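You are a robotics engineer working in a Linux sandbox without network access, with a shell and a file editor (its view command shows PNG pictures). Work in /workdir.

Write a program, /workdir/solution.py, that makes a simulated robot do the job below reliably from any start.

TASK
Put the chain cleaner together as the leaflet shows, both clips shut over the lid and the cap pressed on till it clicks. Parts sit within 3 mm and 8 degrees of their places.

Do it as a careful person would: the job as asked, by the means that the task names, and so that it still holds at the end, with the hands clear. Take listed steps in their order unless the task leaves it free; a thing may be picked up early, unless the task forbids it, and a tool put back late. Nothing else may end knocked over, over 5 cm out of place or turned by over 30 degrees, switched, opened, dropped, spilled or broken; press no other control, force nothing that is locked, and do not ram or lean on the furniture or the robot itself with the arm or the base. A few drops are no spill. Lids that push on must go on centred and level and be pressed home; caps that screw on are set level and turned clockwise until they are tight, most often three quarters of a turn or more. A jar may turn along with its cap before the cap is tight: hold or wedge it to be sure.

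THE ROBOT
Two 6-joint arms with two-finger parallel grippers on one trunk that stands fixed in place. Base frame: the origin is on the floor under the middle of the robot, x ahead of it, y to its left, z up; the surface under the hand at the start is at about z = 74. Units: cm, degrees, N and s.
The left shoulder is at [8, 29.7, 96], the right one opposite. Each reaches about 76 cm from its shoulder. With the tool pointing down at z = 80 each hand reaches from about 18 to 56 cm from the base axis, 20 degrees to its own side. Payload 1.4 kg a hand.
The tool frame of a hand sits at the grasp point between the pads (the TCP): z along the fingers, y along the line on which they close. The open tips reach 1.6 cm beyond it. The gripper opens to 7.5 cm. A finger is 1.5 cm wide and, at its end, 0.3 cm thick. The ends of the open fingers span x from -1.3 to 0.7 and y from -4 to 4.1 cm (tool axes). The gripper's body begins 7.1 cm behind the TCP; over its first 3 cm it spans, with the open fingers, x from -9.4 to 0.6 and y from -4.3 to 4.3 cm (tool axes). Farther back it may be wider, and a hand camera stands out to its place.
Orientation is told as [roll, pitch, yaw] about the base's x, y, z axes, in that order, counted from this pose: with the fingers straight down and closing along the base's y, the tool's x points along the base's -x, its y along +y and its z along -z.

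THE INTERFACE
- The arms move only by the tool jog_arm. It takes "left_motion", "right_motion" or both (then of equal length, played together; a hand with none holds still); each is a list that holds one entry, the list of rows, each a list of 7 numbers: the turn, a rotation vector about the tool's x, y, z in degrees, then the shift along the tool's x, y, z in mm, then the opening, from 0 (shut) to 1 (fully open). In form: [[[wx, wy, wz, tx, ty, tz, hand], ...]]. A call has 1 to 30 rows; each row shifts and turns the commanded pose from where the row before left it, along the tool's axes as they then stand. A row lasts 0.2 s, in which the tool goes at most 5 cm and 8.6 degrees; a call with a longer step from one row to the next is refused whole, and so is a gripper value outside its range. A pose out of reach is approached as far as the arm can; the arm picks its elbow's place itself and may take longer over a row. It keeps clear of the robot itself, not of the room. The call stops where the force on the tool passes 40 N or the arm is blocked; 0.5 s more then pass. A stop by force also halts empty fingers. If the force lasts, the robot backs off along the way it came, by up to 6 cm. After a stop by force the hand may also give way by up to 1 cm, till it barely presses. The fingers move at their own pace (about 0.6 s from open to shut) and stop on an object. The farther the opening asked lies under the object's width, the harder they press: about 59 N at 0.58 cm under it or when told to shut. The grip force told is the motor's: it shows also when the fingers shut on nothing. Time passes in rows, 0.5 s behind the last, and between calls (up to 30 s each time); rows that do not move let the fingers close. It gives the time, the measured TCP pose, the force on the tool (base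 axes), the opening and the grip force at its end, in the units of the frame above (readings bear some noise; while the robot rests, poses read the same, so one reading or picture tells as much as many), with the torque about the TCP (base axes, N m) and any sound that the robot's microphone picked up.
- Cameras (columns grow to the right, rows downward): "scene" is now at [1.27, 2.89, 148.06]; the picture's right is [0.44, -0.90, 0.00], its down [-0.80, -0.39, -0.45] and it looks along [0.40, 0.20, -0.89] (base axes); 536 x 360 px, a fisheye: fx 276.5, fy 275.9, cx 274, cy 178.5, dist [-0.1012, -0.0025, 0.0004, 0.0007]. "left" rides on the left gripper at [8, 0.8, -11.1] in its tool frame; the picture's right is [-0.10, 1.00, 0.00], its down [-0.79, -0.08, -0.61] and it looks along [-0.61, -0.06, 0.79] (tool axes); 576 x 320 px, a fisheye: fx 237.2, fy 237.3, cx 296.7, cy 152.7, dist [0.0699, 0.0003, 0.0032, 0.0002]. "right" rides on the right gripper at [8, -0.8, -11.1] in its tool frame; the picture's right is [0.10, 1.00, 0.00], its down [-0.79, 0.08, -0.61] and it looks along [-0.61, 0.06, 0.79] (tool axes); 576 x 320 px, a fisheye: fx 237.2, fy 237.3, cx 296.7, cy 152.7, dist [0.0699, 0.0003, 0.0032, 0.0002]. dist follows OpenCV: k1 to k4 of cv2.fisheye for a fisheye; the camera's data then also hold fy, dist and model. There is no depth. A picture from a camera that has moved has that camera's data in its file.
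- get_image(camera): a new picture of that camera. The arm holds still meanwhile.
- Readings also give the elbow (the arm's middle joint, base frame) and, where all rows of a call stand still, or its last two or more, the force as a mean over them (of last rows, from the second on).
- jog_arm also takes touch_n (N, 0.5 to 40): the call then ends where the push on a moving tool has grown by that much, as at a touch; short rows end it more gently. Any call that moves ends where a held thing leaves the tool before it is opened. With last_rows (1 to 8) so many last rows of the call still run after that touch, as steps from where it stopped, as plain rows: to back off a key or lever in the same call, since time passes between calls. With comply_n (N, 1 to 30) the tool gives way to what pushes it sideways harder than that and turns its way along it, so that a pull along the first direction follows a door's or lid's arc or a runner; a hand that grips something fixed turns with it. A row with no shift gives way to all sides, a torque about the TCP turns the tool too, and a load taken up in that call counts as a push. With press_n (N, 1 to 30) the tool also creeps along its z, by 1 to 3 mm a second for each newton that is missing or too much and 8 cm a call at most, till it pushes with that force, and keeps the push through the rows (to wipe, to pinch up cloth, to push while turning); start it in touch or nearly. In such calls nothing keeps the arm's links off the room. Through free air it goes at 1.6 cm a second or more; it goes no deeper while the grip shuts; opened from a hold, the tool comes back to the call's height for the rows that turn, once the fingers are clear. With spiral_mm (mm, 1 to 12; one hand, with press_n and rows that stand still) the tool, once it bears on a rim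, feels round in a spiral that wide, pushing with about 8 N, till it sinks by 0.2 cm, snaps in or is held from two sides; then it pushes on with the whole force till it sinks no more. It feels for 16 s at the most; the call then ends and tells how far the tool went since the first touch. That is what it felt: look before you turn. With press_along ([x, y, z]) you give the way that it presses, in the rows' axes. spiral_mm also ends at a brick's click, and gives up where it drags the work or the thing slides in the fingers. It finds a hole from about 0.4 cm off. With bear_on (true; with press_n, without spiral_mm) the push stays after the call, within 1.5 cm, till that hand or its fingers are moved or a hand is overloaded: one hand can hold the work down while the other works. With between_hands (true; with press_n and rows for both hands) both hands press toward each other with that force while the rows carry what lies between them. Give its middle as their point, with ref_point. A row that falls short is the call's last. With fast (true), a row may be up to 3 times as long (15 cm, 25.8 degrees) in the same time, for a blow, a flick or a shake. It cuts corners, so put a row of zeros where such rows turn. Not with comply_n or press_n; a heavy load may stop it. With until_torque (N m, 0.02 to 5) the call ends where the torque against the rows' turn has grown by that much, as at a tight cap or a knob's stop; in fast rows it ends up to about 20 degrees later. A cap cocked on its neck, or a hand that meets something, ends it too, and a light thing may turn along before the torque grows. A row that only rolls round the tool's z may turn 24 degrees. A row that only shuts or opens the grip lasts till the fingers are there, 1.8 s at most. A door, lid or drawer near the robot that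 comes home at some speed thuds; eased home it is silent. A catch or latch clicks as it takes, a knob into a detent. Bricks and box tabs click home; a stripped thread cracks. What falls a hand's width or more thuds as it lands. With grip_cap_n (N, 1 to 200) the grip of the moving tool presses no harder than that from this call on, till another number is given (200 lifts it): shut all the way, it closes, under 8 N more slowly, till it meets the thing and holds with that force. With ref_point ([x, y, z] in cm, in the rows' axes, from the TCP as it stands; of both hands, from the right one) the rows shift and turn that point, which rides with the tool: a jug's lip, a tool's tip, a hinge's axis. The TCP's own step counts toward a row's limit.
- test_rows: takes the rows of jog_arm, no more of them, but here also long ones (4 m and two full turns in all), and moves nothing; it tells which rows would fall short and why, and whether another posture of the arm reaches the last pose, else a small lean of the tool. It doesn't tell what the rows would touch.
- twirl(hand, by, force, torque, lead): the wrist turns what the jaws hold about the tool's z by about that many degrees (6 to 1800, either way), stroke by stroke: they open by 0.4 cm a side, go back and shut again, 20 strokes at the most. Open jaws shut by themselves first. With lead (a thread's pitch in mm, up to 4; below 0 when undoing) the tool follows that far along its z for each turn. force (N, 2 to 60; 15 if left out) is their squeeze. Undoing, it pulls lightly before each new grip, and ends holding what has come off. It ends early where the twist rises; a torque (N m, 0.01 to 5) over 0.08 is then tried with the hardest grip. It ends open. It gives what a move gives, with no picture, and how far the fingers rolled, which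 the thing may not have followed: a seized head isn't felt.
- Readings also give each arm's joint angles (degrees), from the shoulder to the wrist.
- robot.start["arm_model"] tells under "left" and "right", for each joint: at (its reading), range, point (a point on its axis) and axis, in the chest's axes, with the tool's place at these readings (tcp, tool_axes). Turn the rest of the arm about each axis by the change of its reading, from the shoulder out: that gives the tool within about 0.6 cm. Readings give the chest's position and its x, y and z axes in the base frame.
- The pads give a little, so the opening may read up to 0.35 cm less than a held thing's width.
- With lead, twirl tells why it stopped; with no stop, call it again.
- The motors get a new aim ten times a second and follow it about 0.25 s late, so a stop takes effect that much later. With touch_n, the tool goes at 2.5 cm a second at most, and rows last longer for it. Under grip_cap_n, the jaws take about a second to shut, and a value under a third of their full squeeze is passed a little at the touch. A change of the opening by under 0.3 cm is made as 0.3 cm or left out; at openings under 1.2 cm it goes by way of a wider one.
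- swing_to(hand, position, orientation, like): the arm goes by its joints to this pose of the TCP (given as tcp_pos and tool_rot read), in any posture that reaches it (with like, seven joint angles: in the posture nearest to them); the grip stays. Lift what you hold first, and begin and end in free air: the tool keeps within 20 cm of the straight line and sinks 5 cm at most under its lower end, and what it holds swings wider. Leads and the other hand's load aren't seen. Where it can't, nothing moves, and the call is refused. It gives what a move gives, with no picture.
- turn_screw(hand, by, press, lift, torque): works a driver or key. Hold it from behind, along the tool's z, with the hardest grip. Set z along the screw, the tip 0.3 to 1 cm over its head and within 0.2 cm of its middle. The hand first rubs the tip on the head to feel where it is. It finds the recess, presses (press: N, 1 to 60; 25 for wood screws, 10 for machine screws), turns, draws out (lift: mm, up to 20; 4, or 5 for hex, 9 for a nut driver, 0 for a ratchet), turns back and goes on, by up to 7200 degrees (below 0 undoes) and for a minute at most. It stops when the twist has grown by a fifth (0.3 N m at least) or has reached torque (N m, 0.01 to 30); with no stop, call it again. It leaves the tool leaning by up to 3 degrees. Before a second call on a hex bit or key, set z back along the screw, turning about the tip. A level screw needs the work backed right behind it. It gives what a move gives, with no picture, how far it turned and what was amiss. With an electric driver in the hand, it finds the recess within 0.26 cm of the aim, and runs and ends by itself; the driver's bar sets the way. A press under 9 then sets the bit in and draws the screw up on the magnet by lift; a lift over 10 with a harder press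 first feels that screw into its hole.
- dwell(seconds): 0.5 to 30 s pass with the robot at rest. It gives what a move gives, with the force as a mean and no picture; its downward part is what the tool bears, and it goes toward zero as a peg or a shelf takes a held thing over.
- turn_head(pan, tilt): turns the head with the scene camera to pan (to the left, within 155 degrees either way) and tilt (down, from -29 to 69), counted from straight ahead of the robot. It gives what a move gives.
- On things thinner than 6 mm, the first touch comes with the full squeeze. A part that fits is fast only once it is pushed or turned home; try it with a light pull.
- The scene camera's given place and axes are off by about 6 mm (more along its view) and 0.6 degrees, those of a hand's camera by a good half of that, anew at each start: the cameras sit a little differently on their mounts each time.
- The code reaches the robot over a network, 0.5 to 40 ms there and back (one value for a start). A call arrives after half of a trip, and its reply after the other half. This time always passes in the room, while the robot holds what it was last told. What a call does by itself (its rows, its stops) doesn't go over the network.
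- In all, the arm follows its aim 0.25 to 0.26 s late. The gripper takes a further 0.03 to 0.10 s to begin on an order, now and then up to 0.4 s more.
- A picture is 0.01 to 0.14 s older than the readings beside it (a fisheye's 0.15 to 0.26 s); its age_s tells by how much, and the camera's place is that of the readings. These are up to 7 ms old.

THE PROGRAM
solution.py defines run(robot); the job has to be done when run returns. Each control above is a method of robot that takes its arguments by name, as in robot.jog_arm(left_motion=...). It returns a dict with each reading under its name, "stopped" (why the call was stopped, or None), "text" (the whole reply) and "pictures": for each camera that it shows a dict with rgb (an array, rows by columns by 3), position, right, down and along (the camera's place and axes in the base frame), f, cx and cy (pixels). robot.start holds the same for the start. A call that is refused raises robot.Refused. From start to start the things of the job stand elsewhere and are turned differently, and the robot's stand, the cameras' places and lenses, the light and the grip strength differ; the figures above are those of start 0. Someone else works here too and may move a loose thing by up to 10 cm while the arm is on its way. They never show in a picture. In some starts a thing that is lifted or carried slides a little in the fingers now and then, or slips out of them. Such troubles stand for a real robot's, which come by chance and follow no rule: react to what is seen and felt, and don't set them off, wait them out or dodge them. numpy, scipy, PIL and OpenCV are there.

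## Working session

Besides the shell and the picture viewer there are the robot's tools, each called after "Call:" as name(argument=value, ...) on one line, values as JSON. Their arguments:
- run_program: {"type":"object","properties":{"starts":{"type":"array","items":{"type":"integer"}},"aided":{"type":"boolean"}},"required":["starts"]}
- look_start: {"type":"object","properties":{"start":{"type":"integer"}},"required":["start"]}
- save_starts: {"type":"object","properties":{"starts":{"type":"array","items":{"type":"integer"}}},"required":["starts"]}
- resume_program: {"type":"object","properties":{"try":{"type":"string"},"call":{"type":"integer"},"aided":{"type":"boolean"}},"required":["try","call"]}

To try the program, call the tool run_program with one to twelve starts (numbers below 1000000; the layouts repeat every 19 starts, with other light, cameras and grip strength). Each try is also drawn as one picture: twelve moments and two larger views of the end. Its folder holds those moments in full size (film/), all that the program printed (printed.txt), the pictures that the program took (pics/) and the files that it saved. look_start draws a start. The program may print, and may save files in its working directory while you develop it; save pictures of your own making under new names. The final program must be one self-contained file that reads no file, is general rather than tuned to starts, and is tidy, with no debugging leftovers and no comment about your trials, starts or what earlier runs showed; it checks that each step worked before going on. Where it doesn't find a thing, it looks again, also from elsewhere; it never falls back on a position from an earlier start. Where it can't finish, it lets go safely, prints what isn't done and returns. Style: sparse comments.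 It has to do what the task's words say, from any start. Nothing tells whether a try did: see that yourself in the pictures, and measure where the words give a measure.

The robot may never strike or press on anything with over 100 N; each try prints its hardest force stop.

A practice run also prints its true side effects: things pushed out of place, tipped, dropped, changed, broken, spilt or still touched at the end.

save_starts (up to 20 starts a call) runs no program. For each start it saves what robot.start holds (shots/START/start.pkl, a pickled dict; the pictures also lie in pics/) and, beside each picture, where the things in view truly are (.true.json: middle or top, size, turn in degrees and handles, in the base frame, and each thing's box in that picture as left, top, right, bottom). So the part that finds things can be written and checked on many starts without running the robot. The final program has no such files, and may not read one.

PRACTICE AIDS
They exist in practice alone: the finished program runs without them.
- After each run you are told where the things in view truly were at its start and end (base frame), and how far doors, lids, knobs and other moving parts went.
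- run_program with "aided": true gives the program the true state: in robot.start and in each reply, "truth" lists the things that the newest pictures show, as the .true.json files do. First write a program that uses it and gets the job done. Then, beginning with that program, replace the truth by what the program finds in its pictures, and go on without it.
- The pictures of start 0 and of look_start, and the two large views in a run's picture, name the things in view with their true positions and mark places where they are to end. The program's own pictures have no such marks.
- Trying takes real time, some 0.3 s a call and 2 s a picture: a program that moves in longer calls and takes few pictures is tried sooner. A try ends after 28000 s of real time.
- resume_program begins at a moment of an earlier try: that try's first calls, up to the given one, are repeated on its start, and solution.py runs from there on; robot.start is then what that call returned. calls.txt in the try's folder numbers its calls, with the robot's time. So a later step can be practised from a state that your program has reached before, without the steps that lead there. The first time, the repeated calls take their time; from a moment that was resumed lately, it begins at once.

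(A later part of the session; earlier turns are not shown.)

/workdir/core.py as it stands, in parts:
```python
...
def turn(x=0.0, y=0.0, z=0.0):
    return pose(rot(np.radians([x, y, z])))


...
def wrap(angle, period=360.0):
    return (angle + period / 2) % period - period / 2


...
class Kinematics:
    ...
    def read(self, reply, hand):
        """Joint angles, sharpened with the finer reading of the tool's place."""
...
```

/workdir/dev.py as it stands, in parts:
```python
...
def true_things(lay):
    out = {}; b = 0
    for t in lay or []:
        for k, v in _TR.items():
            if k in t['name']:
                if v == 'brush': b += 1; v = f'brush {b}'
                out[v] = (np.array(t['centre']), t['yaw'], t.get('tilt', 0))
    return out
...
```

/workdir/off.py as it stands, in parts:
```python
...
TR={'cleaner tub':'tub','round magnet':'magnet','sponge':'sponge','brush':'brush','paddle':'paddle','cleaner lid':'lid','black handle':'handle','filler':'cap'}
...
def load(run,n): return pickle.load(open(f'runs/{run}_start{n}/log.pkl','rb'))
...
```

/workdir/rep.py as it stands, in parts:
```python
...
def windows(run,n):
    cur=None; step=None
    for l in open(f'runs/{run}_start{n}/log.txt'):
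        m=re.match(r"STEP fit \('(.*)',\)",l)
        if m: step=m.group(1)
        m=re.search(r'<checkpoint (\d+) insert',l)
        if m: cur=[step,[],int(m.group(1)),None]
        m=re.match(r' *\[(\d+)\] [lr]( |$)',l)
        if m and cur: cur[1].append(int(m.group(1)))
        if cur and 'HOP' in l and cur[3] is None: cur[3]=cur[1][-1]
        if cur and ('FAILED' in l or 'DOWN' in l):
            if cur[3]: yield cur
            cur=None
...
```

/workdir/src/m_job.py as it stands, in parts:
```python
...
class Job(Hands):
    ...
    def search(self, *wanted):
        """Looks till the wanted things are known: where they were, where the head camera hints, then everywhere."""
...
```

```bash
cd /workdir && cat lg.sh fl.sh && cat dev.py && ls runs | tail -15 && grep -v "stops so far" runs/031_start16/log.txt | awk '/STEP fit \(.lid/{f=1} f' | head -90 | cut -c1-220
```

```text
#!/bin/bash
# lg.sh run_start : compact log
grep -v '^      \[[0-9]*\] [lr]\|identify\|view \|<checkpoint\|DOWN\|IN?\|MOVED\|took\|^  File\|^    [a-z~].*(.*)$\|^ *~\|^ *^' /workdir/runs/$1/log.txt | cut -c1-${2:-110} | awk '{printf "%s | ", $0; if ($0 ~ /SEATED|FAILED|CLIP|STEP prep/) print ""}' | sed 's/  */ /g'; echo
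#!/bin/bash
# fl.sh RUN : failures and outcome of each start
for d in $(ls -d runs/$1_start* | sort -t t -k3 -n); do echo -n "${d##*start}: "; grep -v "stops so far" $d/log.txt | awk '/^STEP/ {step=$2 $3 $4} /FAILED/ {sub(/ *FAILED /,""); if ($0==last) c++; else {if (c) printf "(x%d) ", c+1; c=0; printf "; %s", $0; last=$0}} /^ALL DONE|^NOT DONE|Error|^cpu/ {if (c) printf "(x%d)", c+1; c=0; printf " | %s", substr($0,1,60)}' | sed 's/the //g'; echo; done


import pickle as _pk, time as _time, traceback as _tb
LOG = []
_f = None
def say(*a):
    global _f
    if _f is None: _f = open('log.txt', 'w')
    np.set_printoptions(precision=1, suppress=True, linewidth=200)
    print(*a, file=_f); _f.flush()
def _snap(w):
    return dict(x=w.x.copy(), P=w.P.astype(np.float32), arms={h: (a.q.copy(), a.aim.copy(), a.width) for h, a in w.arms.items()},
                things={n: (t.parent, None if t.T is None else t.T.copy()) for n, t in w.things.items()}, clips=dict(w.clips), wood=dict(w.wood), mounts=dict(w.mounts))
class Spy:
    def __init__(s, r): s.r = r; s.start = r.start; s.Refused = r.Refused; s.n = 0; s.truth = r.start.get('truth'); s.rig = None
    def __getattr__(s, k):
        def call(**kw):
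            rep = getattr(s.r, k)(**kw); s.n += 1
            if k == 'get_image':
                s.truth = rep.get('truth'); s.last = len(LOG)
                LOG.append(('pic', kw['camera'], rep['pictures'][kw['camera']], _snap(s.rig.world), s.truth, s.n))
            elif k != 'test_rows':
                extra = [l for l in rep['text'].split('\n') if not l.startswith(('left_', 'right_', 'time', 'chest', 'head')) and 'joints allow' not in l]
                if rep['stopped'] or any(extra): say('   [%d] %s' % (s.n, k), rep['stopped'], ' | '.join(extra)[:300])
                LOG.append(('go', k, {a: b for a, b in rep.items() if a not in ('pictures', 'truth', 'text')}, {h: a.aim.copy() for h, a in s.rig.arms.items()}, s.n))
            return rep
        return call
_TR = {'cleaner tub': 'tub', 'round magnet': 'magnet', 'sponge': 'sponge', 'brush': 'brush', 'paddle': 'paddle', 'cleaner lid': 'lid', 'black handle': 'handle', 'filler': 'cap'}
VERBOSE = False
def true_things(lay):
    out = {}; b = 0
    for t in lay or []:
        for k, v in _TR.items():
            if k in t['name']:
                if v == 'brush': b += 1; v = f'brush {b}'
                out[v] = (np.array(t['centre']), t['yaw'], t.get('tilt', 0))
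    return out
_MID = {'tub': (0, -1.1, 2.4), 'magnet': (0, 0, 1.1), 'sponge': (0, 0, 2.7), 'handle': (0, 0, 1.15), 'lid': (0, 0, 1.85), 'cap': (0, 0, .65)}
def report(job, hand, share):
    w = job.world; spy = job.rig.robot; tr = true_things(spy.truth); s = f'      [{spy.n}] {hand[0]}'; E = {}
    LOG[spy.last] = LOG[spy.last][:6] + (_snap(w),)
    for n, v in share.items():
        if n in HANDS or v is None: continue
        s += f' {n} {v:.2f}'; kind = KINDS[n]; T = w.pose(n); c = apply(T, np.array(_MID.get(kind, (0, 0, 0.))))
        cand = [t for k, t in tr.items() if KINDS[k] == kind]
        if cand:
            t = min(cand, key=lambda t: np.linalg.norm(t[0] - c)); p = PERIOD.get(kind, 180); E[n] = (c - t[0], wrap(yaw_of(T) - t[1], p) if p else 0, t)
    keys = list(E)
    if len(keys) >= 2 and keys[1] == 'tub' and w.things[keys[0]].parent:
        R = w.pose('tub')[:3, :3].T; t, u = E[keys[0]][2], E['tub'][2]
        s += f' rel.err {10 * R @ (E[keys[0]][0] - E["tub"][0])} {E[keys[0]][1] - E["tub"][1]:.1f}'
        place = SEATS[keys[0]].place if keys[0] != 'cap' else SEATS['lid'].place @ SEATS['cap'].place
        s += f' true {10 * (turn(z=-u[1])[:3, :3] @ (t[0] - u[0]) + _MID["tub"] - apply(place, np.array(_MID.get(KINDS[keys[0]], (0, 0, 0.)))))} y{wrap(t[1] - u[1], 180):.0f} t{t[2]}'
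    elif keys: s += f' err {10 * E[keys[0]][0]} {E[keys[0]][1]:.1f}'
    say(s)
def save(): _pk.dump(LOG, open('log.pkl', 'wb'))
def begin(robot):
    spy = Spy(robot); job = Job(spy); spy.rig = job.rig
    return job
CHECK = {}
def _plain(o, skip): return {k: v for k, v in vars(o).items() if k not in skip}
def checkpoint(job, label=''):
    spy = job.rig.robot
    if not hasattr(spy, 'n'): return
    CHECK[spy.n] = _pk.dumps(dict(world=_plain(job.world, ('arms', 'things', 'slot', 'found', 'latest')), things={n: _plain(t, ('solids',)) for n, t in job.things.items()},
        arms={h: _plain(a, ()) | {'kin': vars(a.kin)} for h, a in job.rig.arms.items()}, finder=_plain(job.finder, ('world',)),
        job=_plain(job, ('rig', 'world', 'things', 'finder', 'planner', 'picture')), still=job.rig.still))
    say(f'  <checkpoint {spy.n} {label}>'); _pk.dump(CHECK, open('check.pkl', 'wb'))
def revive(robot, run, n):
    c = _pk.loads(_pk.load(open(f'/workdir/runs/{run}/check.pkl', 'rb'))[n])
    if 'arm_model' not in robot.start:
        class R: pass
        first = _pk.load(open('/workdir/shots/0/start.pkl', 'rb')); real = robot; robot = R(); robot.start = first; robot.Refused = getattr(real, 'Refused', None)
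    else: real = robot
    spy = Spy(robot); job = Job(spy); spy.rig = job.rig; spy.r = real; spy.n = n
    vars(job.world).update(c['world']); job.world.set_clips({}); vars(job.finder).update(c['finder']); vars(job).update(c['job']); job.rig.still = c['still']
    for k, v in c['things'].items():
        t = job.things[k]; vars(t).update(v)
        if t.parent in HANDS and t.width is None: t.width = c['arms'][t.parent]['width'] + .1

    for h, v in c['arms'].items():
        a = job.rig.arms[h]; vars(a.kin).update(v.pop('kin')); vars(a).update(v)
    return job
028_start9
029_start6
030_start6
031_start0
031_start1
031_start12
031_start13
031_start14
031_start15
031_start16
031_start2
031_start3
031_start4
031_start6
031_start7
STEP fit ('lid',) 0
  <checkpoint 396 >
  move lid left 2.8 [31.5 26. ] 30
      route right -7.6 40 1.9
      [406] l lid 0.91 err [-1.1  4.5  0.5] 0.5
      [408] l lid 0.89 err [-1.1  4.5  0.5] 0.5
      [410] l lid 0.83 err [-1.   4.4  0.5] 0.6
    took lid width 1.2 19.3
      [416] l lid 0.76 err [-1.4  4.8 -0.4] 0.5
      [418] l lid 0.85 err [-1.5  4.5  1. ] 0.6
      [421] l lid 0.87 err [-5.2  2.6  2.4] 0.8
    set down 0.14 0.7
      [426] l lid 0.96 tub 0.65 err [-7.6 -0.5  0.5] -0.3
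      [428] l lid 0.80 tub 0.65 err [-7.5 -0.   0.5] 0.2
      [430] l lid 0.60 tub 0.61 err [-7.5 -0.1  0.5] 0.2
      [432] l lid 0.76 tub 0.54 err [-7.6  0.4  0.5] 0.3
    took lid width 4.37 19.3
      [434] l lid 0.54 err [-7.8  1.4 -0.6] 0.1
      MOVED lid 0.54
      [436] l lid 0.67 err [-6.3  1.7 -0.2] -0.0
  <checkpoint 436 insert>
      [438] l lid 0.70 tub 0.42 rel.err [ 2.1  0.9 -0.6] 0.4 true [32.   0.3 47. ] y0 t1
      view (np.float64(6.616900547616286), array([ 31.6,  25.2, 104.8,  45.5,  47. , -95.5]), array([ 28. , 102.5,  21.3,  17. ,  22. , -18. ]))
      route right -6.5 46 4.0
      [445] l lid 0.70 tub 0.39 rel.err [ 2.1  1.  -1. ] 0.3 true [32.   0.3 47. ] y0 t1
      [446] r lid 0.66 tub 0.84 rel.err [1.6 0.9 0.2] 0.4 true [32.   0.3 47. ] y0 t1
      [448] l lid 0.69 tub 0.53 rel.err [ 2.2  0.2 -0.1] 0.1 true [32.9  0.8 19. ] y0 t1
      [449] r lid 0.85 tub 0.90 rel.err [ 1.6  0.1 -0.5] 0.1 true [32.9  0.8 19. ] y0 t1
      [451] l lid 0.70 tub 0.13 rel.err [ 1.3 -0.4  0.4] 0.1 true [ 0.1 -0.2 11. ] y0 t1
      [452] r lid 0.85 tub 0.91 rel.err [ 0.6 -0.4  0.4] 0.0 true [ 0.1 -0.2 11. ] y0 t1
      [455] l lid 0.72 tub 0.14 rel.err [ 0.3 -0.5 -0.3] -0.1 true [1.  0.4 9. ] y0 t1
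      [456] r lid 0.85 tub 0.91 rel.err [ 0.4 -0.4 -0.2] -0.2 true [1.  0.4 9. ] y0 t1
    HOP lid 0 0 [0. 0. 0.] [-0.1  0.3 -0.1] 0.8
    HOP lid 1 4 [ 0.1 -0.1  0. ] [0.3 0.2 0. ] 0.5
      [465] l lid 0.74 tub 0.14 rel.err [ 0.4 -0.6  0.4] 0.0 true [1.  0.4 6. ] y0 t1
      [466] r lid 0.87 tub 0.91 rel.err [ 0.  -0.4  0.4] 0.0 true [1.  0.4 6. ] y0 t1
    HOP lid 2 4 [-0.1 -0.2  0. ] [-0.4  0.1 -0.2] 0.6
    HOP lid 3 2 [ 0.2 -0.2  0.3] [-0.6 -0.9 -0. ] 0.6
      [477] l lid 0.74 tub 0.12 rel.err [ 0.5  0.8 -0.4] 0.1 true [ 0.7 -1.   8. ] y0 t1
      [478] r lid 0.86 tub 0.92 rel.err [ 0.3  0.9 -0.4] 0.1 true [ 0.7 -1.   8. ] y0 t1
    HOP lid 4 0 [ 0.2 -0.2  0.3] [-0.6  0.   0.1] 0.5
    HOP lid 5 1 [ 0.2 -0.1  0.4] [-0.8 -0.1  0.4] 0.4
      [484] l lid 0.73 tub 0.11 rel.err [-0.2 -0.5 -0.9] 0.3 true [ 1.5 -0.5  9. ] y0 t1
      [485] r lid 0.84 tub 0.91 rel.err [ 0.1 -0.2 -0.4] 0.3 true [ 1.5 -0.5  9. ] y0 t1
    HOP lid 6 0 [ 0.5 -0.3  0. ] [-0.2 -0.1  0.4] 0.6
    HOP lid 7 1 [ 0.2 -0.3 -0.4] [-0.6  0.1 -0.2] 0.4
      [492] l lid 0.74 tub 0.73 rel.err [ 0.3  0.4 -0.2] -1.3 true [35.3 -1.2 20. ] y0 t0
      [493] r lid 0.90 tub 0.91 rel.err [ 0.   0.1 -0.2] -0.8 true [35.3 -1.2 20. ] y0 t0
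      [495] l lid 0.68 tub 0.58 rel.err [ 0.4 -0.3 -0.3] -0.1 true [34.8 -0.3 20. ] y0 t1
      [496] r lid 0.90 tub 0.91 rel.err [ 0.4 -0.3 -0.3] -0.0 true [34.8 -0.3 20. ] y0 t1
      [498] l lid 0.73 tub 0.13 rel.err [-0.5 -0.3 -0.5] -0.2 true [ 2.1 -1.3 11. ] y0 t1
      [499] r lid 0.81 tub 0.92 rel.err [ 0.5 -0.1  0.3] -0.2 true [ 2.1 -1.3 11. ] y0 t1
      [503] l lid 0.72 tub 0.14 rel.err [-0.2 -0.4 -0.1] -0.2 true [ 1.5 -0.5  8. ] y0 t1
      [504] r lid 0.83 tub 0.93 rel.err [ 0.7 -0.2 -0. ] -0.1 true [ 1.5 -0.5  8. ] y0 t1
    HOP lid 8 0 [ 0.4 -0.4  0. ] [ 0.7  0.4 -0. ] 0.4
    HOP lid 9 4 [ 0.2 -0.3 -0.4] [ 0.2 -0.3 -0.6] 0.9
      [513] l lid 0.71 tub 0.13 rel.err [-0.1  0.2 -0.5] 0.5 true [ 1.5 -0.5  8. ] y-1 t1
      [514] r lid 0.84 tub 0.92 rel.err [ 0.3  0.2 -0.3] 0.6 true [ 1.5 -0.5  8. ] y-1 t1
    HOP lid 10 2 [ 0.2 -0.5  0.1] [ 0.3 -0.5  0.1] 0.5
    HOP lid 11 3 [0.  0.4 0.5] [-0.1  0.9  0.6] -0.2
      [524] l lid 0.72 tub 0.10 rel.err [-0.5 -0.4 -0.8] 0.6 true [ 3.2  0.6 10. ] y0 t1
      [525] r lid 0.83 tub 0.92 rel.err [ 0.2 -0.1 -0.5] 0.4 true [ 3.2  0.6 10. ] y0 t1
    HOP lid 12 2 [ 0.2 -0.1  0.6] [0.3 0.9 0.8] 0.5
    HOP lid 13 3 [ 0.2 -0.1  0.6] [-0.1 -0.5  0.4] 0.4
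      [535] l lid 0.70 tub 0.13 rel.err [-0.6 -0.2 -0.6] 0.4 true [ 2.9 -0.8 10. ] y0 t1
      [536] r lid 0.82 tub 0.91 rel.err [ 0.4  0.2 -0.4] 0.3 true [ 2.9 -0.8 10. ] y0 t1
    HOP lid 14 1 [ 0.1  0.1 -0.4] [-0.1  0.  -0.4] 0.3
    HOP lid 15 1 [ 0.1 -0.1  0.7] [-0.8 -0.5  0.6] 0.4
      [544] l lid 0.68 tub 0.73 rel.err [-1.1 -0.3 -0. ] -0.3 true [37.6 -0.9 21. ] y0 t1
      [545] r lid 0.90 tub 0.92 rel.err [-0.6 -0.1 -0.5] -0.0 true [37.6 -0.9 21. ] y0 t1
      [547] l lid 0.67 tub 0.62 rel.err [-1.   0.4 -0.8] -0.2 true [37.8 -3.1 21. ] y0 t1
      [548] r lid 0.91 tub 0.91 rel.err [-0.7  0.5 -0.7] -0.2 true [37.8 -3.1 21. ] y0 t1
      [550] l lid 0.66 tub 0.39 rel.err [-4.   0.5 -2. ] 0.7 true [ 4.5 -3.3 11. ] y-1 t1
      [551] r lid 0.61 tub 0.94 rel.err [-4.1  0.6 -0.9] 0.8 true [ 4.5 -3.3 11. ] y-1 t1
      [554] l lid 0.66 tub 0.49 rel.err [-4.9  0.1 -0.5] 0.3 true [ 6.5 -0.8  9. ] y0 t1
      [555] r lid 0.58 tub 0.92 rel.err [-4.9  0.1 -0.3] 0.3 true [ 6.5 -0.8  9. ] y0 t1
    HOP lid 16 1 [-0.1  0.3  0.3] [-0.   0.4  0.3] -0.2
    HOP lid 17 2 [ 0.1 -0.5 -0.2] [ 0.1 -1.3 -0.5] -0.2
      [563] l lid 0.66 tub 0.51 rel.err [-3.8 -0.3 -0.5] 1.4 true [ 6.5 -0.8 10. ] y-1 t1
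      [564] r lid 0.59 tub 0.91 rel.err [-3.9 -0.4 -0.3] 1.3 true [ 6.5 -0.8 10. ] y-1 t1
    HOP lid 18 6 [ 0.5 -0.2 -0.1] [ 0.9 -0.1 -0.2] 0.6
    HOP lid 19 7 [-0.2  0.6 -0.3] [-0.4  1.1 -0.4] 0.6
      [583] l lid 0.64 tub 0.75 rel.err [-4.  -0.2 -1. ] 2.0 true [6. 0. 9.] y-2 t1
      MOVED lid 0.55
      [584] r lid 0.79 tub 0.91 rel.err [ 0.4 -0.3 -0.6] 1.9 true [6. 0. 9.] y-2 t1
    HOP lid 20 7 [ 0.1 -0.1  0.7] [-0.4 -0.8  0.6] 0.2
    HOP lid 21 2 [-0.2 -0.3 -0.5] [-0.3 -0.2 -0.4] 0.6
      MOVED lid 0.56
      [599] l lid 0.71 tub 0.53 rel.err [-5.5  0.2 -0.6] 1.6 true [2.4 0.1 9. ] y-2 t1
      [600] r lid 0.57 tub 0.91 rel.err [-5.7  0.2  0.2] 1.6 true [2.4 0.1 9. ] y-2 t1
```

```bash
cd /workdir && ls runs/031_start16 && cat show.py raw.py && cat runs/031_start16/printed.txt | head -30; ls runs/031_start16/film
```

```text
calls.txt
check.pkl
film
film.png
log.pkl
log.txt
pics
printed.txt
solution.py
from off import *
# show.py run start names scale calls...
run,n,names,sc=sys.argv[1],int(sys.argv[2]),sys.argv[3].split(','),float(sys.argv[4]); want=list(map(int,sys.argv[5:])); w=mkworld(n); ims=[]
names=[x.replace('_',' ') for x in names]; raw='raw' in names
for e in load(run,n):
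    if e[0]=='pic' and e[5] in want:
        restore(w,e[6] if len(e)>6 else e[3],True); pic=w.picture(e[1],e[2]); cam=w.camera(pic)[0]; B=w.bodies()
        im=cv2.resize((255*(e[2]['rgb'][...,::-1]/255.)**0.7).astype(np.uint8),None,fx=sc,fy=sc,interpolation=cv2.INTER_CUBIC)
        for k,b in enumerate(B):
            if b[0] in names and b[1].colour and not raw:
                p,o,ol=w.visible(pic,cam,B,k)
                for u,l in zip((pic.project(apply(inv(cam)@b[2],p))+.5)*sc-.5,ol): cv2.circle(im,(int(round(u[0])),int(round(u[1]))),1 if sc>3 else 0,(0,255,0) if l else (0,200,255),-1)
        pad=int(([x[1:] for x in names if x[0]=='+']+[22])[0])
        if w.known(names[0]):
            U=pic.project(apply(inv(cam)@w.pose(names[0]),w.things[names[0]].cloud() if names[0] in w.things else box(-1,1,-2,2,0,1.6)))
            a=(np.maximum(U.min(0)-pad,0)*sc).astype(int); b=((U.max(0)+pad)*sc).astype(int); im=im[a[1]:b[1],a[0]:b[0]]
        if im.size==0: continue
        if e[1]!='scene': im=cv2.rotate(im,cv2.ROTATE_180)
        im=np.ascontiguousarray(im); cv2.putText(im,str(e[5]),(2,12),0,.45,(0,0,255),1); ims.append(im)
H=max(i.shape[0] for i in ims); rows=[[]]
for i in ims:
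    if sum(j.shape[1] for j in rows[-1])+i.shape[1]>1400 and rows[-1]: rows.append([])
    rows[-1].append(i)
rows=[np.hstack([np.pad(i,((0,max(j.shape[0] for j in r)-i.shape[0]+2),(0,2),(0,0))) for i in r]) for r in rows]; W=max(r.shape[1] for r in rows)
cv2.imwrite('tmp/s.png',np.vstack([np.pad(r,((0,0),(0,W-r.shape[1]),(0,0))) for r in rows]))
from off import *
# raw.py run start scale calls... : whole pictures
run,n,sc=sys.argv[1],int(sys.argv[2]),float(sys.argv[3]); want=list(map(int,sys.argv[4:])); ims=[]
for e in load(run,n):
    if e[0]=='pic' and e[5] in want:
        im=cv2.resize((255*(e[2]['rgb'][...,::-1]/255.)**0.8).astype(np.uint8),(int(576*sc),int(320*sc)),interpolation=cv2.INTER_CUBIC)
        if e[1]!='scene': im=cv2.rotate(im,cv2.ROTATE_180)
        im=np.ascontiguousarray(im); cv2.putText(im,f'{e[5]} {e[1]}',(2,12),0,.45,(0,0,255),1); ims.append(im)
k=max(1,int(1400/ims[0].shape[1]))
while len(ims)%k and len(ims)>k: ims.append(ims[0]*0)
cv2.imwrite('tmp/s.png',np.vstack([np.hstack(ims[i:i+k]) for i in range(0,len(ims),k)]))
00_0s.png
01_66s.png
02_139s.png
03_282s.png
04_571s.png
05_782s.png
06_1072s.png
07_1466s.png
08_2007s.png
09_2344s.png
10_2738s.png
11_3090s.png
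```

```bash
cd /workdir && cat src/h_rig.py
```

```text
# ---------------------------------------------------------------- moving and looking

PARK = np.array([-45, -5, 100, 85, 90, 0.0])
OPEN = 7.5
# How far each joint trails its command, moving down (row 0) and up (row 1) in angle.
LAG = np.array([[-0.45, -1.9, -1.0, -1.3, -1.0, -0.8], [0.45, 1.4, 0.9, 1.0, 1.0, 0.8]])
STIFFNESS = np.array([80, 80, 80, 10, 10, 10.0])  # N m / rad


class Stopped(Failed):
    """A move ended early."""


class Arm:
    def __init__(self, start, hand):
        self.kin = Kinematics(start, hand)
        self.q = self.kin.read(start, hand)
        self.aim, self.width, self.opening = self.q.copy(), start[hand + "_gripper_width"], OPEN
        self.lag, self.adrift = LAG.copy(), False


def between(A, B, step=1.0, angle=4.0):
    r, d = rotvec(A[:3, :3].T @ B[:3, :3]), B[:3, 3] - A[:3, 3]
    n = int(max(np.linalg.norm(d) / step, np.degrees(np.linalg.norm(r)) / angle)) + 1
    return [pose(A[:3, :3] @ rot(r * t), A[:3, 3] + d * t) for t in np.arange(1, n + 1) / n]


def rows_through(poses, opening):
    steps = [inv(a) @ b for a, b in zip(poses, poses[1:])]
    return [[*map(float, np.r_[np.degrees(rotvec(s[:3, :3])), 10 * s[:3, 3]]), opening / OPEN] for s in steps]


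class Rig:
    def __init__(self, robot):
        self.robot = robot
        self.arms = {hand: Arm(robot.start, hand) for hand in HANDS}
        self.world = World(self.arms)
        self.reply, self.still, self.heard = robot.start, True, ""

    def note(self, reply):
        self.reply = reply
        self.heard += " ".join(line for line in reply["text"].split("\n") if line.startswith("heard"))
        for hand, arm in self.arms.items():
            q = arm.kin.read(reply, hand)
            self.world.arm_moved(hand, np.maximum(np.abs(q - arm.q) - 0.06, 0), 0)
            arm.q, arm.width = q, reply[hand + "_gripper_width"]

    def reset_command(self, hand):
        """After a stop the arm's command is unknown. A swing to where it stands makes it known again."""
        arm, q = self.arms[hand], self.arms[hand].q
        position, orientation, like = (list(self.reply[hand + key]) for key in ("_tcp_pos", "_tool_rot", "_joint angles"))
        try:
            self.note(self.robot.swing_to(hand=hand, position=position, orientation=orientation, like=like))
            arm.aim, arm.adrift = q, False
        except self.robot.Refused:
            arm.adrift = True

    def send(self, hand, aims, opening=None, pause=0, **options):
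        """Plays joint commands as rows of tool steps."""
        arm = self.arms[hand]
        if arm.adrift:
            self.reset_command(hand)
        arm.opening = arm.opening if opening is None else float(np.clip(opening, 0, OPEN))
        aims = np.clip([arm.aim] + list(aims), arm.kin.low + 0.3, arm.kin.high - 0.3)
        poses = [arm.kin.forward(arm.aim)]
        for aim in aims[1:]:
            poses += between(poses[-1], arm.kin.forward(aim), 4.5, 8)
        rows = rows_through(poses + poses[-1:] * pause, arm.opening)
        self.world.arm_moved(hand, 0, np.abs(np.diff(aims, axis=0)).sum(0))
        before, arm.aim, self.still = arm.aim, aims[-1], pause >= 2
        for i in range(0, len(rows), 30):
            try:
                self.note(self.robot.jog_arm(**{hand + "_motion": [rows[i:i + 30]]}, **options))
            except self.robot.Refused as reason:
                arm.aim, arm.adrift = (before, arm.adrift) if i == 0 else (arm.q.copy(), True)
                raise Stopped(f"a move of the {hand} arm was refused: {reason}")
            if self.reply["stopped"] or "out of reach" in self.reply["text"]:
                arm.aim, arm.adrift, self.still = arm.q.copy(), True, False
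                raise Stopped(f"the {hand} arm stopped: {self.reply['stopped'] or 'out of reach'}")

    def joints(self, hand):
        """True joint angles as far as they are known."""
        arm = self.arms[hand]
        return arm.q + self.world.joint_error(hand, arm.q, arm.aim - arm.q)

    def solve(self, hand, T, margin=0.0):
        """True joint angles for a true pose, or None where the readings could not get there."""
        kin = self.arms[hand].kin
        q = kin.inverse(inv(self.world.base(hand)[0]) @ T, -6)
        if q is None:
            return None
        read = q - self.world.joint_error(hand, q, np.zeros(6))
        free = (read > kin.low + 1.5 + margin) & (read < kin.high - 1.5 - margin)
        return q if free.all() and 23 + 2 * margin < read[2] < 168 - margin and read[0] < 80 - margin else None

    def hindrance(self, hand, path, opening):
        """Asks what would stop the arm along a path: nothing, the other arm or something else."""
        arm = self.arms[hand]
        path = [path[i] for i in np.unique(np.linspace(0, len(path) - 1, 29).round().astype(int))]
        aims = [arm.aim] + [q - self.world.joint_error(hand, q, np.zeros(6)) + (0.5, 0, 1.5, 0, 0, 0) for q in path]
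        try:
            reply = self.robot.test_rows(**{hand + "_motion": [rows_through([arm.kin.forward(q) for q in aims], opening)]})
        except self.robot.Refused:
            return "refused"
        return None if "fall short" not in reply["text"] else "arm" if "the other arm" in reply["text"] else "body"

    def follow(self, hand, path, opening=None, free=True, least=0.1, **options):
        """Leads the true joints along a path. Each command runs ahead by the joint's friction, and
        comes back at the end, so that the joint does not creep on."""
        arm = self.arms[hand]
        at, aim, aims = self.joints(hand), arm.aim.copy(), []
        way, moved = np.zeros(6, int), np.zeros(6, bool)

        def command(q, lag):
            return q - self.world.joint_error(hand, q, lag) + lag

        for q in path:
            go = np.abs(q - at) > least
            way, at, moved = np.where(go, q > at, way), np.where(go, q, at), moved | go
            aim = np.where(go, command(at, arm.lag[way, np.arange(6)]), aim)
            aims.append(aim)
        self.send(hand, aims + [aim] * 3 + [np.where(moved, command(at, arm.lag.mean(0)), aim)], opening, 1, **options)
        self.still = True
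        if free:
            arm.lag[way, np.arange(6)] += 0.25 * moved * np.clip(at - self.joints(hand), -0.6, 0.6)
            arm.lag = np.clip(arm.lag, LAG - 0.9, LAG + 0.9)

    def bear_down(self, hand, force, local):
        """Pushes straight down with a point on the tool, by commanding the joints past where they are."""
        arm = self.arms[hand]
        point = apply(arm.kin.forward(arm.q), np.array(local))
        give = np.degrees(arm.kin.jacobian(arm.q, point)[2] * -force * 1.8 / np.pi / STIFFNESS)
        aim = arm.q + give + arm.lag.mean(0) + np.clip(give, -1, 1) * (arm.lag[1] - arm.lag[0]) / 2
        self.send(hand, np.linspace(arm.aim, aim, 5)[1:], pause=4)

    def straight(self, hand, poses, step):
        """Joint angles along straight lines through the poses."""
        poses, goals = poses[:1], poses[1:]
        for goal in goals:
            poses += between(poses[-1], goal, step, 4 * step)
        path = [self.solve(hand, T, -1) for T in poses[1:]]
        if path[-1] is None:
            raise Failed(f"the {hand} hand cannot reach there")
        return [q for q in path if q is not None]

    def line(self, hand, goals, step=0.8, **options):
        self.follow(hand, self.straight(hand, [self.world.pose(hand)] + goals, step), **options)

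    def tool_at(self, hand, q):
        return self.world.base(hand)[0] @ self.arms[hand].kin.forward(q)

    def joint_path(self, hand, goals):
        """Joint angles, a row apart, that ease from goal to goal."""
        kin, path = self.arms[hand].kin, [self.joints(hand)]
        for goal in goals:
            start = path[-1]
            n = int(1.3 * max(len(between(kin.forward(start), kin.forward(goal), 3.0, 7)), np.abs(goal - start).max() / 7)) + 1
            t = np.arange(1, n + 1) / n
            path += list(start + np.outer(t - np.sin(2 * np.pi * t) / (4 * np.pi), goal - start))
        return path[1:]

    def grip(self, hand, opening, force=None):
        options = {} if force is None else {"grip_cap_n": force}
        self.send(hand, [], opening, pause=4 if force is None else 8, **options)

    def turn_head(self, pan, tilt):
        self.note(self.robot.turn_head(pan=pan, tilt=tilt))
        self.still = False

    def look(self, camera):
        if not self.still:
            self.note(self.robot.dwell(seconds=0.5))
            self.still = True
        return self.world.picture(camera, self.robot.get_image(camera=camera)["pictures"][camera])
```

```bash
cd /workdir && export OMP_NUM_THREADS=1 OPENBLAS_NUM_THREADS=1 && python3 show.py 031 16 lid,raw,+30 3.5 449 466 465
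```

```text
(no output)
```

View /workdir/tmp/s.png

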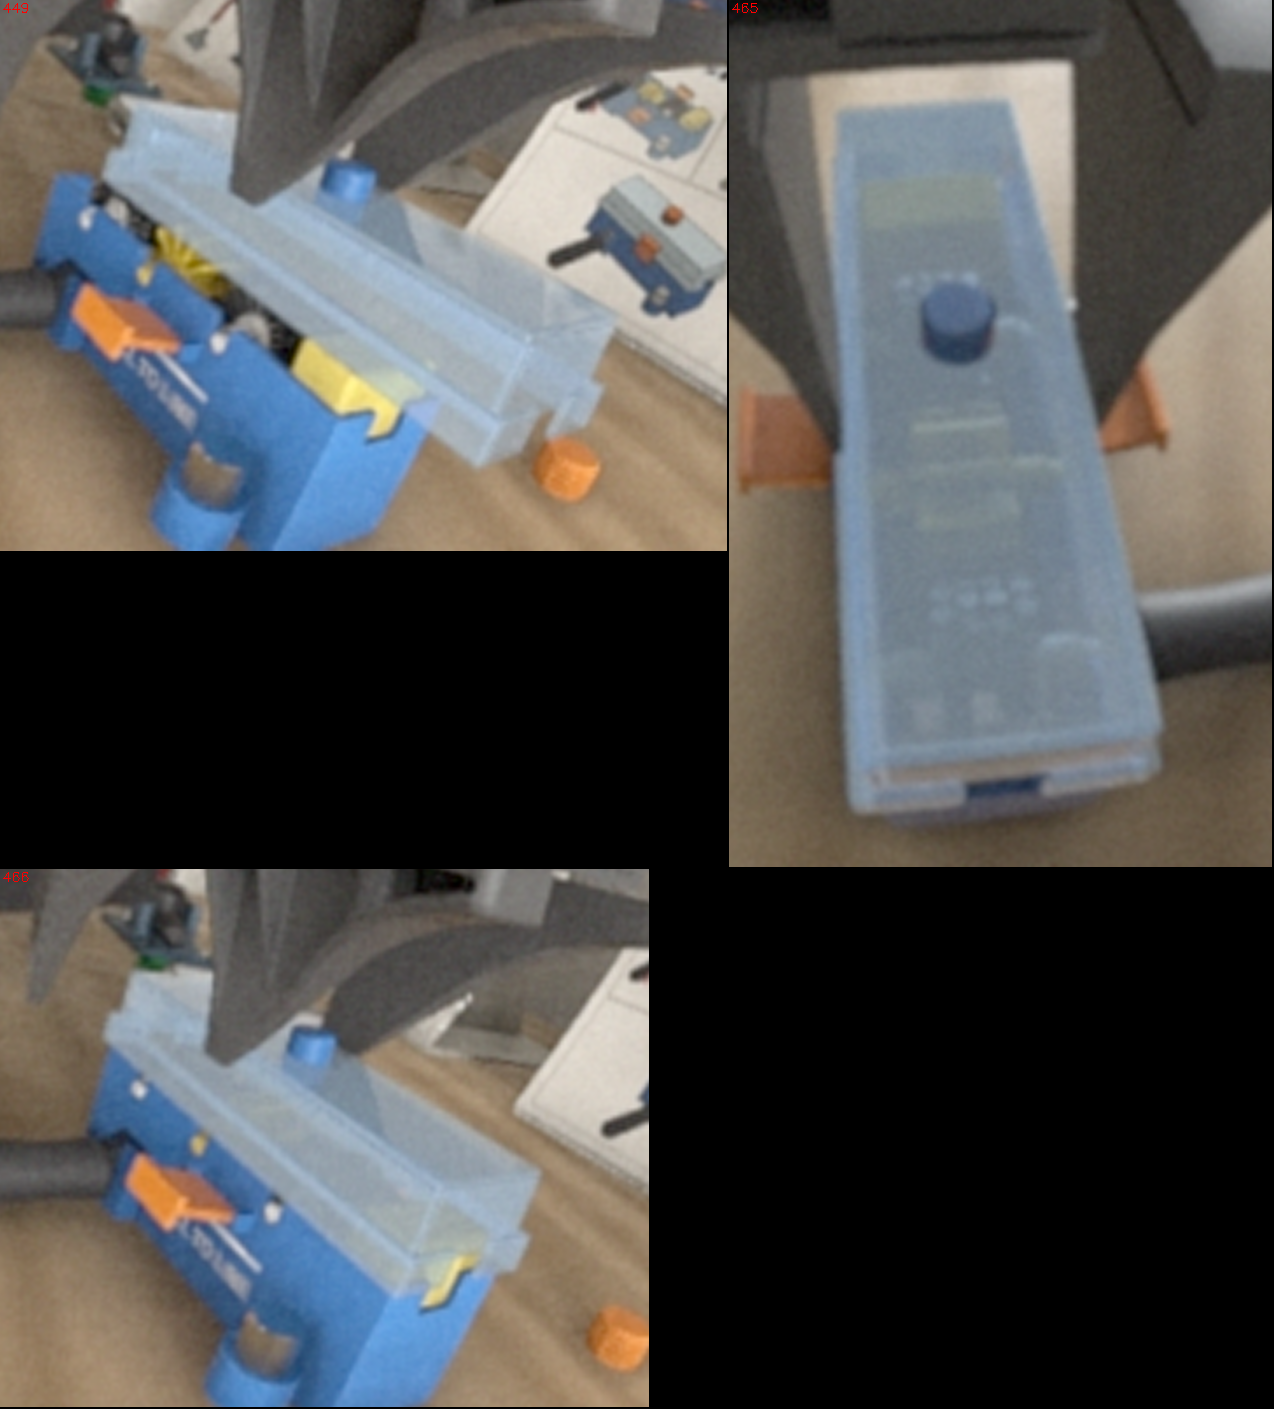

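```bash
cd /workdir && export OMP_NUM_THREADS=1 OPENBLAS_NUM_THREADS=1 && cat off.py | head -60 && cat > t35.py <<'E'
from off import *
import re,glob
for run,n in [('031',k) for k in (0,2,3,6,12,13,15,16)]+[('028',k) for k in (5,8,9,10,11)]:
    txt=open(f'runs/{run}_start{n}/log.txt').read()
    i=txt.find("STEP fit ('lid',) 0"); c=int(re.search(r'<checkpoint (\d+) insert>',txt[i:]).group(1))
    hops=len(re.findall('HOP lid',txt))
    L=load(run,n); best=None
    for e in L:
        if e[0]=='pic' and c<e[5]<c+20 and e[4] and e[1]=='right': best=e; break
    tr=true_things(best[4]); u=tr['tub']; s=f'{run} {n} hops {hops} tubyaw {u[1]} t{u[2]} '
    for k in ('sponge','brush 1','paddle','brush 2'):
        if k in tr: s+=f'| {k} {np.round(10*(turn(z=-u[1])[:3,:3]@(tr[k][0]-u[0])+(0,-1.1,2.4)),1)} y{wrap(tr[k][1]-u[1],180):.0f} t{tr[k][2]} '
    print(s)
E
python3 t35.py
```

```text
import time,pickle,sys,importlib
from core import *
import core
np.set_printoptions(precision=2,suppress=True,linewidth=190)
class A: pass
def mkworld(n):
    s=pickle.load(open(f'shots/{n%19}/start.pkl','rb')); arms={}
    for h in HANDS:
        a=A(); a.kin=Kinematics(s,h); a.q=a.kin.read(s,h); a.aim=a.q.copy(); a.width=7.5; arms[h]=a
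    return World(arms)
def replay(run,n,w):
    for e in pickle.load(open(f'runs/{run}_start{n}/log.pkl','rb')):
        if e[0]=='go':
            a=w.arms[e[1]]; q=a.kin.read(e[3],e[1]); u=a.kin.inverse(e[2])
            if u is None or np.abs(u-q).max()>4: u=q
            w.arm_moved(e[1],np.abs(q-a.q),np.abs(u-a.aim)); a.q,a.aim=q,u; a.width=e[3][e[1]+'_gripper_width']
        elif e[0]=='pic': yield w.picture(e[1],e[2]),e[4]
TR={'cleaner tub':'tub','round magnet':'magnet','sponge':'sponge','brush':'brush','paddle':'paddle','cleaner lid':'lid','black handle':'handle','filler':'cap'}
def truth(lay):
    out={};b=0
    for t in lay:
        for k,v in TR.items():
            if k in t['name']:
                if v=='brush': b+=1; v=f'brush {b}'
                T=shift(*t['centre'][:2],74+REST.get(KINDS[v],0))@turn(z=t['yaw'])
                out[v]=T@shift(y=1.1) if v=='tub' else T
    return out
LAY=pickle.load(open('lay.pkl','rb'))
def draw(w,pic,names,sc=4,pad=8,gam=0.7,rot180=True):
    cam=w.camera(pic)[0]; B=w.bodies(); im=cv2.resize((255*(pic.rgb[...,::-1]/255.).clip(0,1)**gam).astype(np.uint8),None,fx=sc,fy=sc,interpolation=cv2.INTER_CUBIC); U=[]
    for k,b in enumerate(B):
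        if b[0] in names and b[1].colour:
            p,o,ol=w.visible(pic,cam,B,k); uv=pic.project(apply(inv(cam)@b[2],p)); U.append(uv)
            for u,l in zip((uv+.5)*sc-.5,ol): cv2.circle(im,(int(round(u[0])),int(round(u[1]))),1 if sc>3 else 0,(0,255,0) if l else (0,200,255),-1)
    U=np.concatenate(U) if U else []
    if len(U) and pad is not None:
        a=(np.maximum(U.min(0)-pad,0).astype(int)*sc).astype(int); b=((U.max(0)+pad).astype(int)*sc).astype(int); im=im[a[1]:b[1],a[0]:b[0]]
    elif pad is not None: return im[:0]
    return cv2.rotate(im,cv2.ROTATE_180) if rot180 and pic.camera!='scene' else im
from geo import sheet

def restore(w,snap,full=False):
    for h,(q,aim,wd) in snap['arms'].items():
        a=w.arms[h]; w.arm_moved(h,np.abs(q-a.q),np.abs(aim-getattr(a,'aim',aim))); a.q,a.aim,a.width=q,aim,wd
    if full:
        w.x,w.P=snap['x'].copy(),snap['P'].astype(float); w.wood=dict(snap['wood']); w.mounts=dict(snap['mounts']); w.set_clips(snap['clips'])
        for n,(p,T) in snap['things'].items(): w.things[n].parent,w.things[n].T=p,T
def load(run,n): return pickle.load(open(f'runs/{run}_start{n}/log.pkl','rb'))
def pics(run,n,w,full=False):
    for e in load(run,n):
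        if e[0]=='pic':
            restore(w,e[3],full); yield w.picture(e[1],e[2]),e[4],e[5]
def survey(n):
    return [e for e in pickle.load(open(f"runs/{'006' if n<10 else '007'}_start{n}/log.pkl",'rb')) if e[0]=='pic']
core.say=lambda *a:None
class FakeRobot:
    def __init__(s,n): s.start=pickle.load(open(f'shots/{n%19}/start.pkl','rb'))Traceback (most recent call last):
  File "/workdir/t35.py", line 10, in <module>
    tr=true_things(best[4]); u=tr['tub']; s=f'{run} {n} hops {hops} tubyaw {u[1]} t{u[2]} '
       ^^^^^^^^^^^
NameError: name 'true_things' is not defined
```

```bash
cd /workdir && export OMP_NUM_THREADS=1 OPENBLAS_NUM_THREADS=1 && cat >> off.py <<'E'

def true_things(lay):
    out = {}; b = 0
    for t in lay or []:
        for k, v in TR.items():
            if k in t['name']:
                if v == 'brush': b += 1; v = f'brush {b}'
                out[v] = (np.array(t['centre']), t['yaw'], t.get('tilt', 0))
    return out
E
python3 t35.py; python3 - <<'E'
from off import *
L=load('031',16)
for e in L:
    if e[0]=='pic' and e[5]==466:
        for t in e[4]: print(t)
    if e[0]=='go' and 455<e[4]<490: print(e[4],e[1],e[2]['left_ft_force'],e[2]['left_torque'],e[2]['left_tcp_pos'])
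E
```

```text
031 0 hops 10 tubyaw -20.0 t0 | sponge [61.1 -0.5 31. ] y0 t0 | brush 1 [28.8  0.5 41. ] y0 t30 | paddle [-10.8   1.   41. ] y1 t0 | brush 2 [-49.    0.9  41. ] y0 t0 
031 2 hops 2 tubyaw -18.0 t0 | sponge [60.8 -0.7 31. ] y0 t0 | brush 1 [-50.2   1.1  41. ] y0 t0 | paddle [-11.    0.2  41. ] y0 t30 | brush 2 [27.9  0.2 41. ] y0 t0 
031 3 hops 3 tubyaw -21.0 t0 | sponge [61.6 -1.3 31. ] y0 t0 | brush 1 [-49.2   0.1  41. ] y0 t30 | paddle [-10.6  -0.1  41. ] y0 t30 | brush 2 [28.9  0.1 41. ] y0 t0 
031 6 hops 1 tubyaw -21.0 t0 | sponge [61.2 -0.3 31. ] y0 t0 | brush 1 [-49.6   1.   41. ] y0 t30 | paddle [-10.6  -0.1  41. ] y0 t30 | brush 2 [27.6  0.7 41. ] y0 t0 
031 12 hops 1 tubyaw -24.0 t0 | sponge [61.4  1.  31. ] y-1 t0 | brush 1 [27.8  0.3 41. ] y0 t0 | paddle [-11.6   0.3  41. ] y0 t0 | brush 2 [-49.2   1.1  41. ] y0 t0 
031 13 hops 9 tubyaw -21.0 t0 | sponge [60.9  0.6 31. ] y1 t0 | brush 1 [28.6  1.  41. ] y1 t30 | paddle [-10.6  -0.1  41. ] y0 t0 | brush 2 [-50.2  -0.3  41. ] y0 t0 
031 15 hops 3 tubyaw -22.0 t0 | sponge [61.4 -0.2 31. ] y0 t0 | brush 1 [28.7  0.6 41. ] y0 t30 | paddle [-10.8  -0.3  41. ] y0 t0 | brush 2 [-49.4  -0.8  41. ] y0 t0 
031 16 hops 168 tubyaw -33.0 t0 | sponge [61.7  0.5 31. ] y0 t0 | brush 1 [-49.8  -0.4  41. ] y0 t0 | paddle [-10.7  -0.1  41. ] y0 t0 | brush 2 [28.4  0.3 41. ] y0 t30 
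028 5 hops 30 tubyaw -13.0 t0 | sponge [62.1  0.2 31. ] y1 t0 | brush 1 [-49.8   0.1  41. ] y0 t0 | paddle [-10.9   0.8  41. ] y0 t0 | brush 2 [28.3 -0.4 41. ] y0 t0 
028 8 hops 7 tubyaw -20.0 t0 | sponge [62.  -0.1 31. ] y-1 t0 | brush 1 [27.8  0.2 41. ] y0 t0 | paddle [-10.8   1.   41. ] y0 t30 | brush 2 [-50.3   1.5  41. ] y0 t120 
028 9 hops 6 tubyaw -28.0 t0 | sponge [61.  -0.1 31. ] y0 t0 | brush 1 [-49.9  -0.2  41. ] y0 t30 | paddle [-10.6   0.4  41. ] y0 t30 | brush 2 [27.9  0.4 41. ] y0 t0 
028 10 hops 16 tubyaw -19.0 t0 | sponge [59.3  1.  31. ] y0 t0 | brush 1 [-50.4   0.2  41. ] y-1 t0 | paddle [-11.5   0.9  41. ] y0 t0 | brush 2 [27.7  0.7 41. ] y0 t0 
028 11 hops 8 tubyaw -21.0 t0 | sponge [61.8  0.9 31. ] y0 t0 | brush 1 [-49.2   0.1  41. ] y0 t0 | paddle [-11.    0.9  41. ] y1 t30 | brush 2 [28.  -0.2 41. ] y0 t30 
457 jog_arm [-2.6, -0.1, 1.4] [0.06, 0.03, -0.01] [35.78, 11.32, 82.58]
458 jog_arm [0.3, -0.8, -0.3] [0.07, 0.05, 0.02] [36.02, 11.18, 83.16]
459 jog_arm [-2.5, 1.6, -1.1] [0.03, -0.04, 0.01] [35.98, 11.2, 83.15]
460 jog_arm [-2.1, 0.1, -1.7] [-0.02, -0.05, 0.03] [35.93, 11.26, 83.01]
461 jog_arm [-0.9, 1.7, -0.9] [-0.01, -0.05, 0.01] [35.93, 11.26, 83.01]
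462 jog_arm [-0.8, -0.1, 0.1] [0.02, -0.05, 0.01] [35.91, 11.24, 82.95]
463 jog_arm [-2.8, -0.1, 0.9] [0.05, -0.06, 0.0] [35.81, 11.31, 82.57]
464 jog_arm [1.3, -0.5, -0.9] [0.05, 0.05, 0.0] [35.87, 11.23, 82.71]
{'name': 'blue cleaner tub', 'centre': [36.2, 10.3, 76.4], 'size': [15.0, 6.6, 4.8], 'yaw': -33.0, 'tilt': 0, 'foot_top_z': [74.0, 78.8]}
{'name': 'round magnet', 'centre': [39.7, 5.6, 75.5], 'size': [1.6, 1.6, 2.2], 'yaw': 172.0, 'tilt': 0, 'foot_top_z': [74.4, 76.6]}
{'name': 'yellow sponge', 'centre': [42.0, 7.9, 77.1], 'size': [2.0, 3.6, 5.4], 'yaw': 147.0, 'tilt': 0, 'foot_top_z': [74.4, 79.8]}
{'name': 'brush wheel', 'centre': [32.6, 14.0, 78.1], 'size': [3.3, 4.4, 3.3], 'yaw': -33.0, 'tilt': 30, 'foot_top_z': [75.8, 80.3]}
{'name': 'paddle wheel', 'centre': [35.9, 11.8, 78.1], 'size': [3.3, 4.4, 3.3], 'yaw': -33.0, 'tilt': 0, 'foot_top_z': [76.4, 79.7]}
{'name': 'brush wheel', 'centre': [39.2, 9.7, 78.1], 'size': [3.3, 4.4, 3.3], 'yaw': -33.0, 'tilt': 30, 'foot_top_z': [75.8, 80.3]}
{'name': 'clear cleaner lid', 'centre': [36.9, 11.2, 80.7], 'size': [15.6, 5.0, 3.7], 'yaw': 147.0, 'tilt': 1, 'foot_top_z': [78.9, 82.6]}
{'name': 'black handle', 'centre': [29.7, 7.9, 75.3], 'size': [2.2, 8.9, 2.3], 'yaw': -33.0, 'tilt': 2, 'foot_top_z': [74.0, 76.6]}
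{'name': 'orange filler cap', 'centre': [50.4, 17.1, 74.6], 'size': [2.1, 2.1, 1.3], 'yaw': 80.0, 'tilt': 0, 'foot_top_z': [74.0, 75.3]}
{'name': 'front orange clip', 'centre': [35.4, 7.5, 77.6], 'handles': [[35.0, 6.9, 77.7]], 'moves': 'turns', 'axis': [0.84, -0.54, 0.0], 'pivot': [36.1, 8.5, 77.4], 'now': 80.3, 'shut_open': [0.0, 80.0]}
{'name': 'back orange clip', 'centre': [39.7, 14.2, 77.6], 'handles': [[40.1, 14.8, 77.7]], 'moves': 'turns', 'axis': [-0.84, 0.54, 0.0], 'pivot': [39.0, 13.1, 77.4], 'now': 80.4, 'shut_open': [0.0, 80.0]}
{'name': 'twenty-one tooth sprocket', 'centre': [55.5, -21.7, 77.7], 'size': [8.7, 8.7, 0.2], 'yaw': -62.0, 'tilt': 0, 'foot_top_z': [77.6, 77.8]}
{'name': 'scrap tray', 'centre': [25.7, 41.0, 75.1], 'size': [7.5, 10.0, 2.2], 'yaw': -45.0, 'tilt': 0, 'foot_top_z': [74.0, 76.2]}
{'name': 'sixteen tooth sprocket', 'centre': [63.3, -13.6, 77.7], 'size': [6.7, 6.7, 0.2], 'yaw': -74.0, 'tilt': 0, 'foot_top_z': [77.6, 77.8]}
{'name': 'thirteen tooth sprocket', 'centre': [70.5, -7.6, 77.7], 'size': [5.5, 5.5, 0.2], 'yaw': -67.0, 'tilt': 0, 'foot_top_z': [77.6, 77.8]}
{'name': 'new seal', 'centre': [17.1, 44.7, 74.5], 'size': [2.9, 2.9, 1.0], 'yaw': -45.0, 'tilt': 0, 'foot_top_z': [74.0, 75.0]}
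467 jog_arm [-0.3, 0.0, -1.6] [-0.01, 0.01, 0.0] [35.96, 11.2, 83.02]
468 jog_arm [-1.5, -0.1, -1.0] [0.05, 0.0, 0.03] [35.58, 11.38, 82.79]
469 jog_arm [1.4, -0.8, -0.3] [0.02, -0.05, 0.01] [36.04, 11.04, 83.11]
470 jog_arm [0.6, -1.7, -0.3] [-0.01, 0.01, -0.05] [35.88, 11.21, 83.01]
471 jog_arm [-2.2, 2.6, 0.8] [0.0, -0.01, -0.01] [35.77, 11.31, 82.56]
472 jog_arm [2.5, -2.4, -1.3] [0.08, 0.07, -0.03] [35.84, 11.27, 82.72]
473 jog_arm [2.3, -2.5, -0.3] [0.08, 0.08, -0.03] [35.91, 11.11, 83.04]
474 jog_arm [2.9, -1.3, 0.7] [0.08, 0.07, 0.01] [35.94, 11.19, 83.02]
475 jog_arm [-2.0, 1.5, 0.9] [0.06, 0.02, -0.02] [35.69, 11.24, 82.57]
476 jog_arm [2.6, -1.5, 0.3] [0.08, 0.08, -0.03] [35.86, 11.23, 82.84]
479 jog_arm [-2.6, 1.1, 0.8] [0.08, 0.03, -0.02] [35.75, 11.29, 82.56]
480 jog_arm [1.9, -1.5, -0.7] [0.08, 0.06, -0.05] [35.85, 11.2, 82.81]
481 jog_arm [0.6, -0.9, -0.5] [0.02, 0.02, -0.01] [35.84, 11.17, 82.87]
482 jog_arm [-3.0, 1.3, 1.5] [-0.02, -0.05, -0.02] [35.73, 11.28, 82.55]
483 jog_arm [0.2, -0.5, -1.0] [0.02, 0.03, 0.04] [35.84, 11.13, 82.89]
486 jog_arm [-2.1, 1.3, 0.9] [0.02, -0.01, 0.01] [35.74, 11.24, 82.55]
487 jog_arm [3.0, -2.3, -1.8] [0.11, 0.04, 0.0] [35.86, 11.19, 82.87]
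488 jog_arm [-0.5, 0.0, -0.8] [0.04, 0.01, 0.02] [35.86, 11.2, 82.86]
489 jog_arm [-3.1, 2.4, 0.6] [-0.03, -0.02, 0.01] [35.74, 11.3, 82.53]
```

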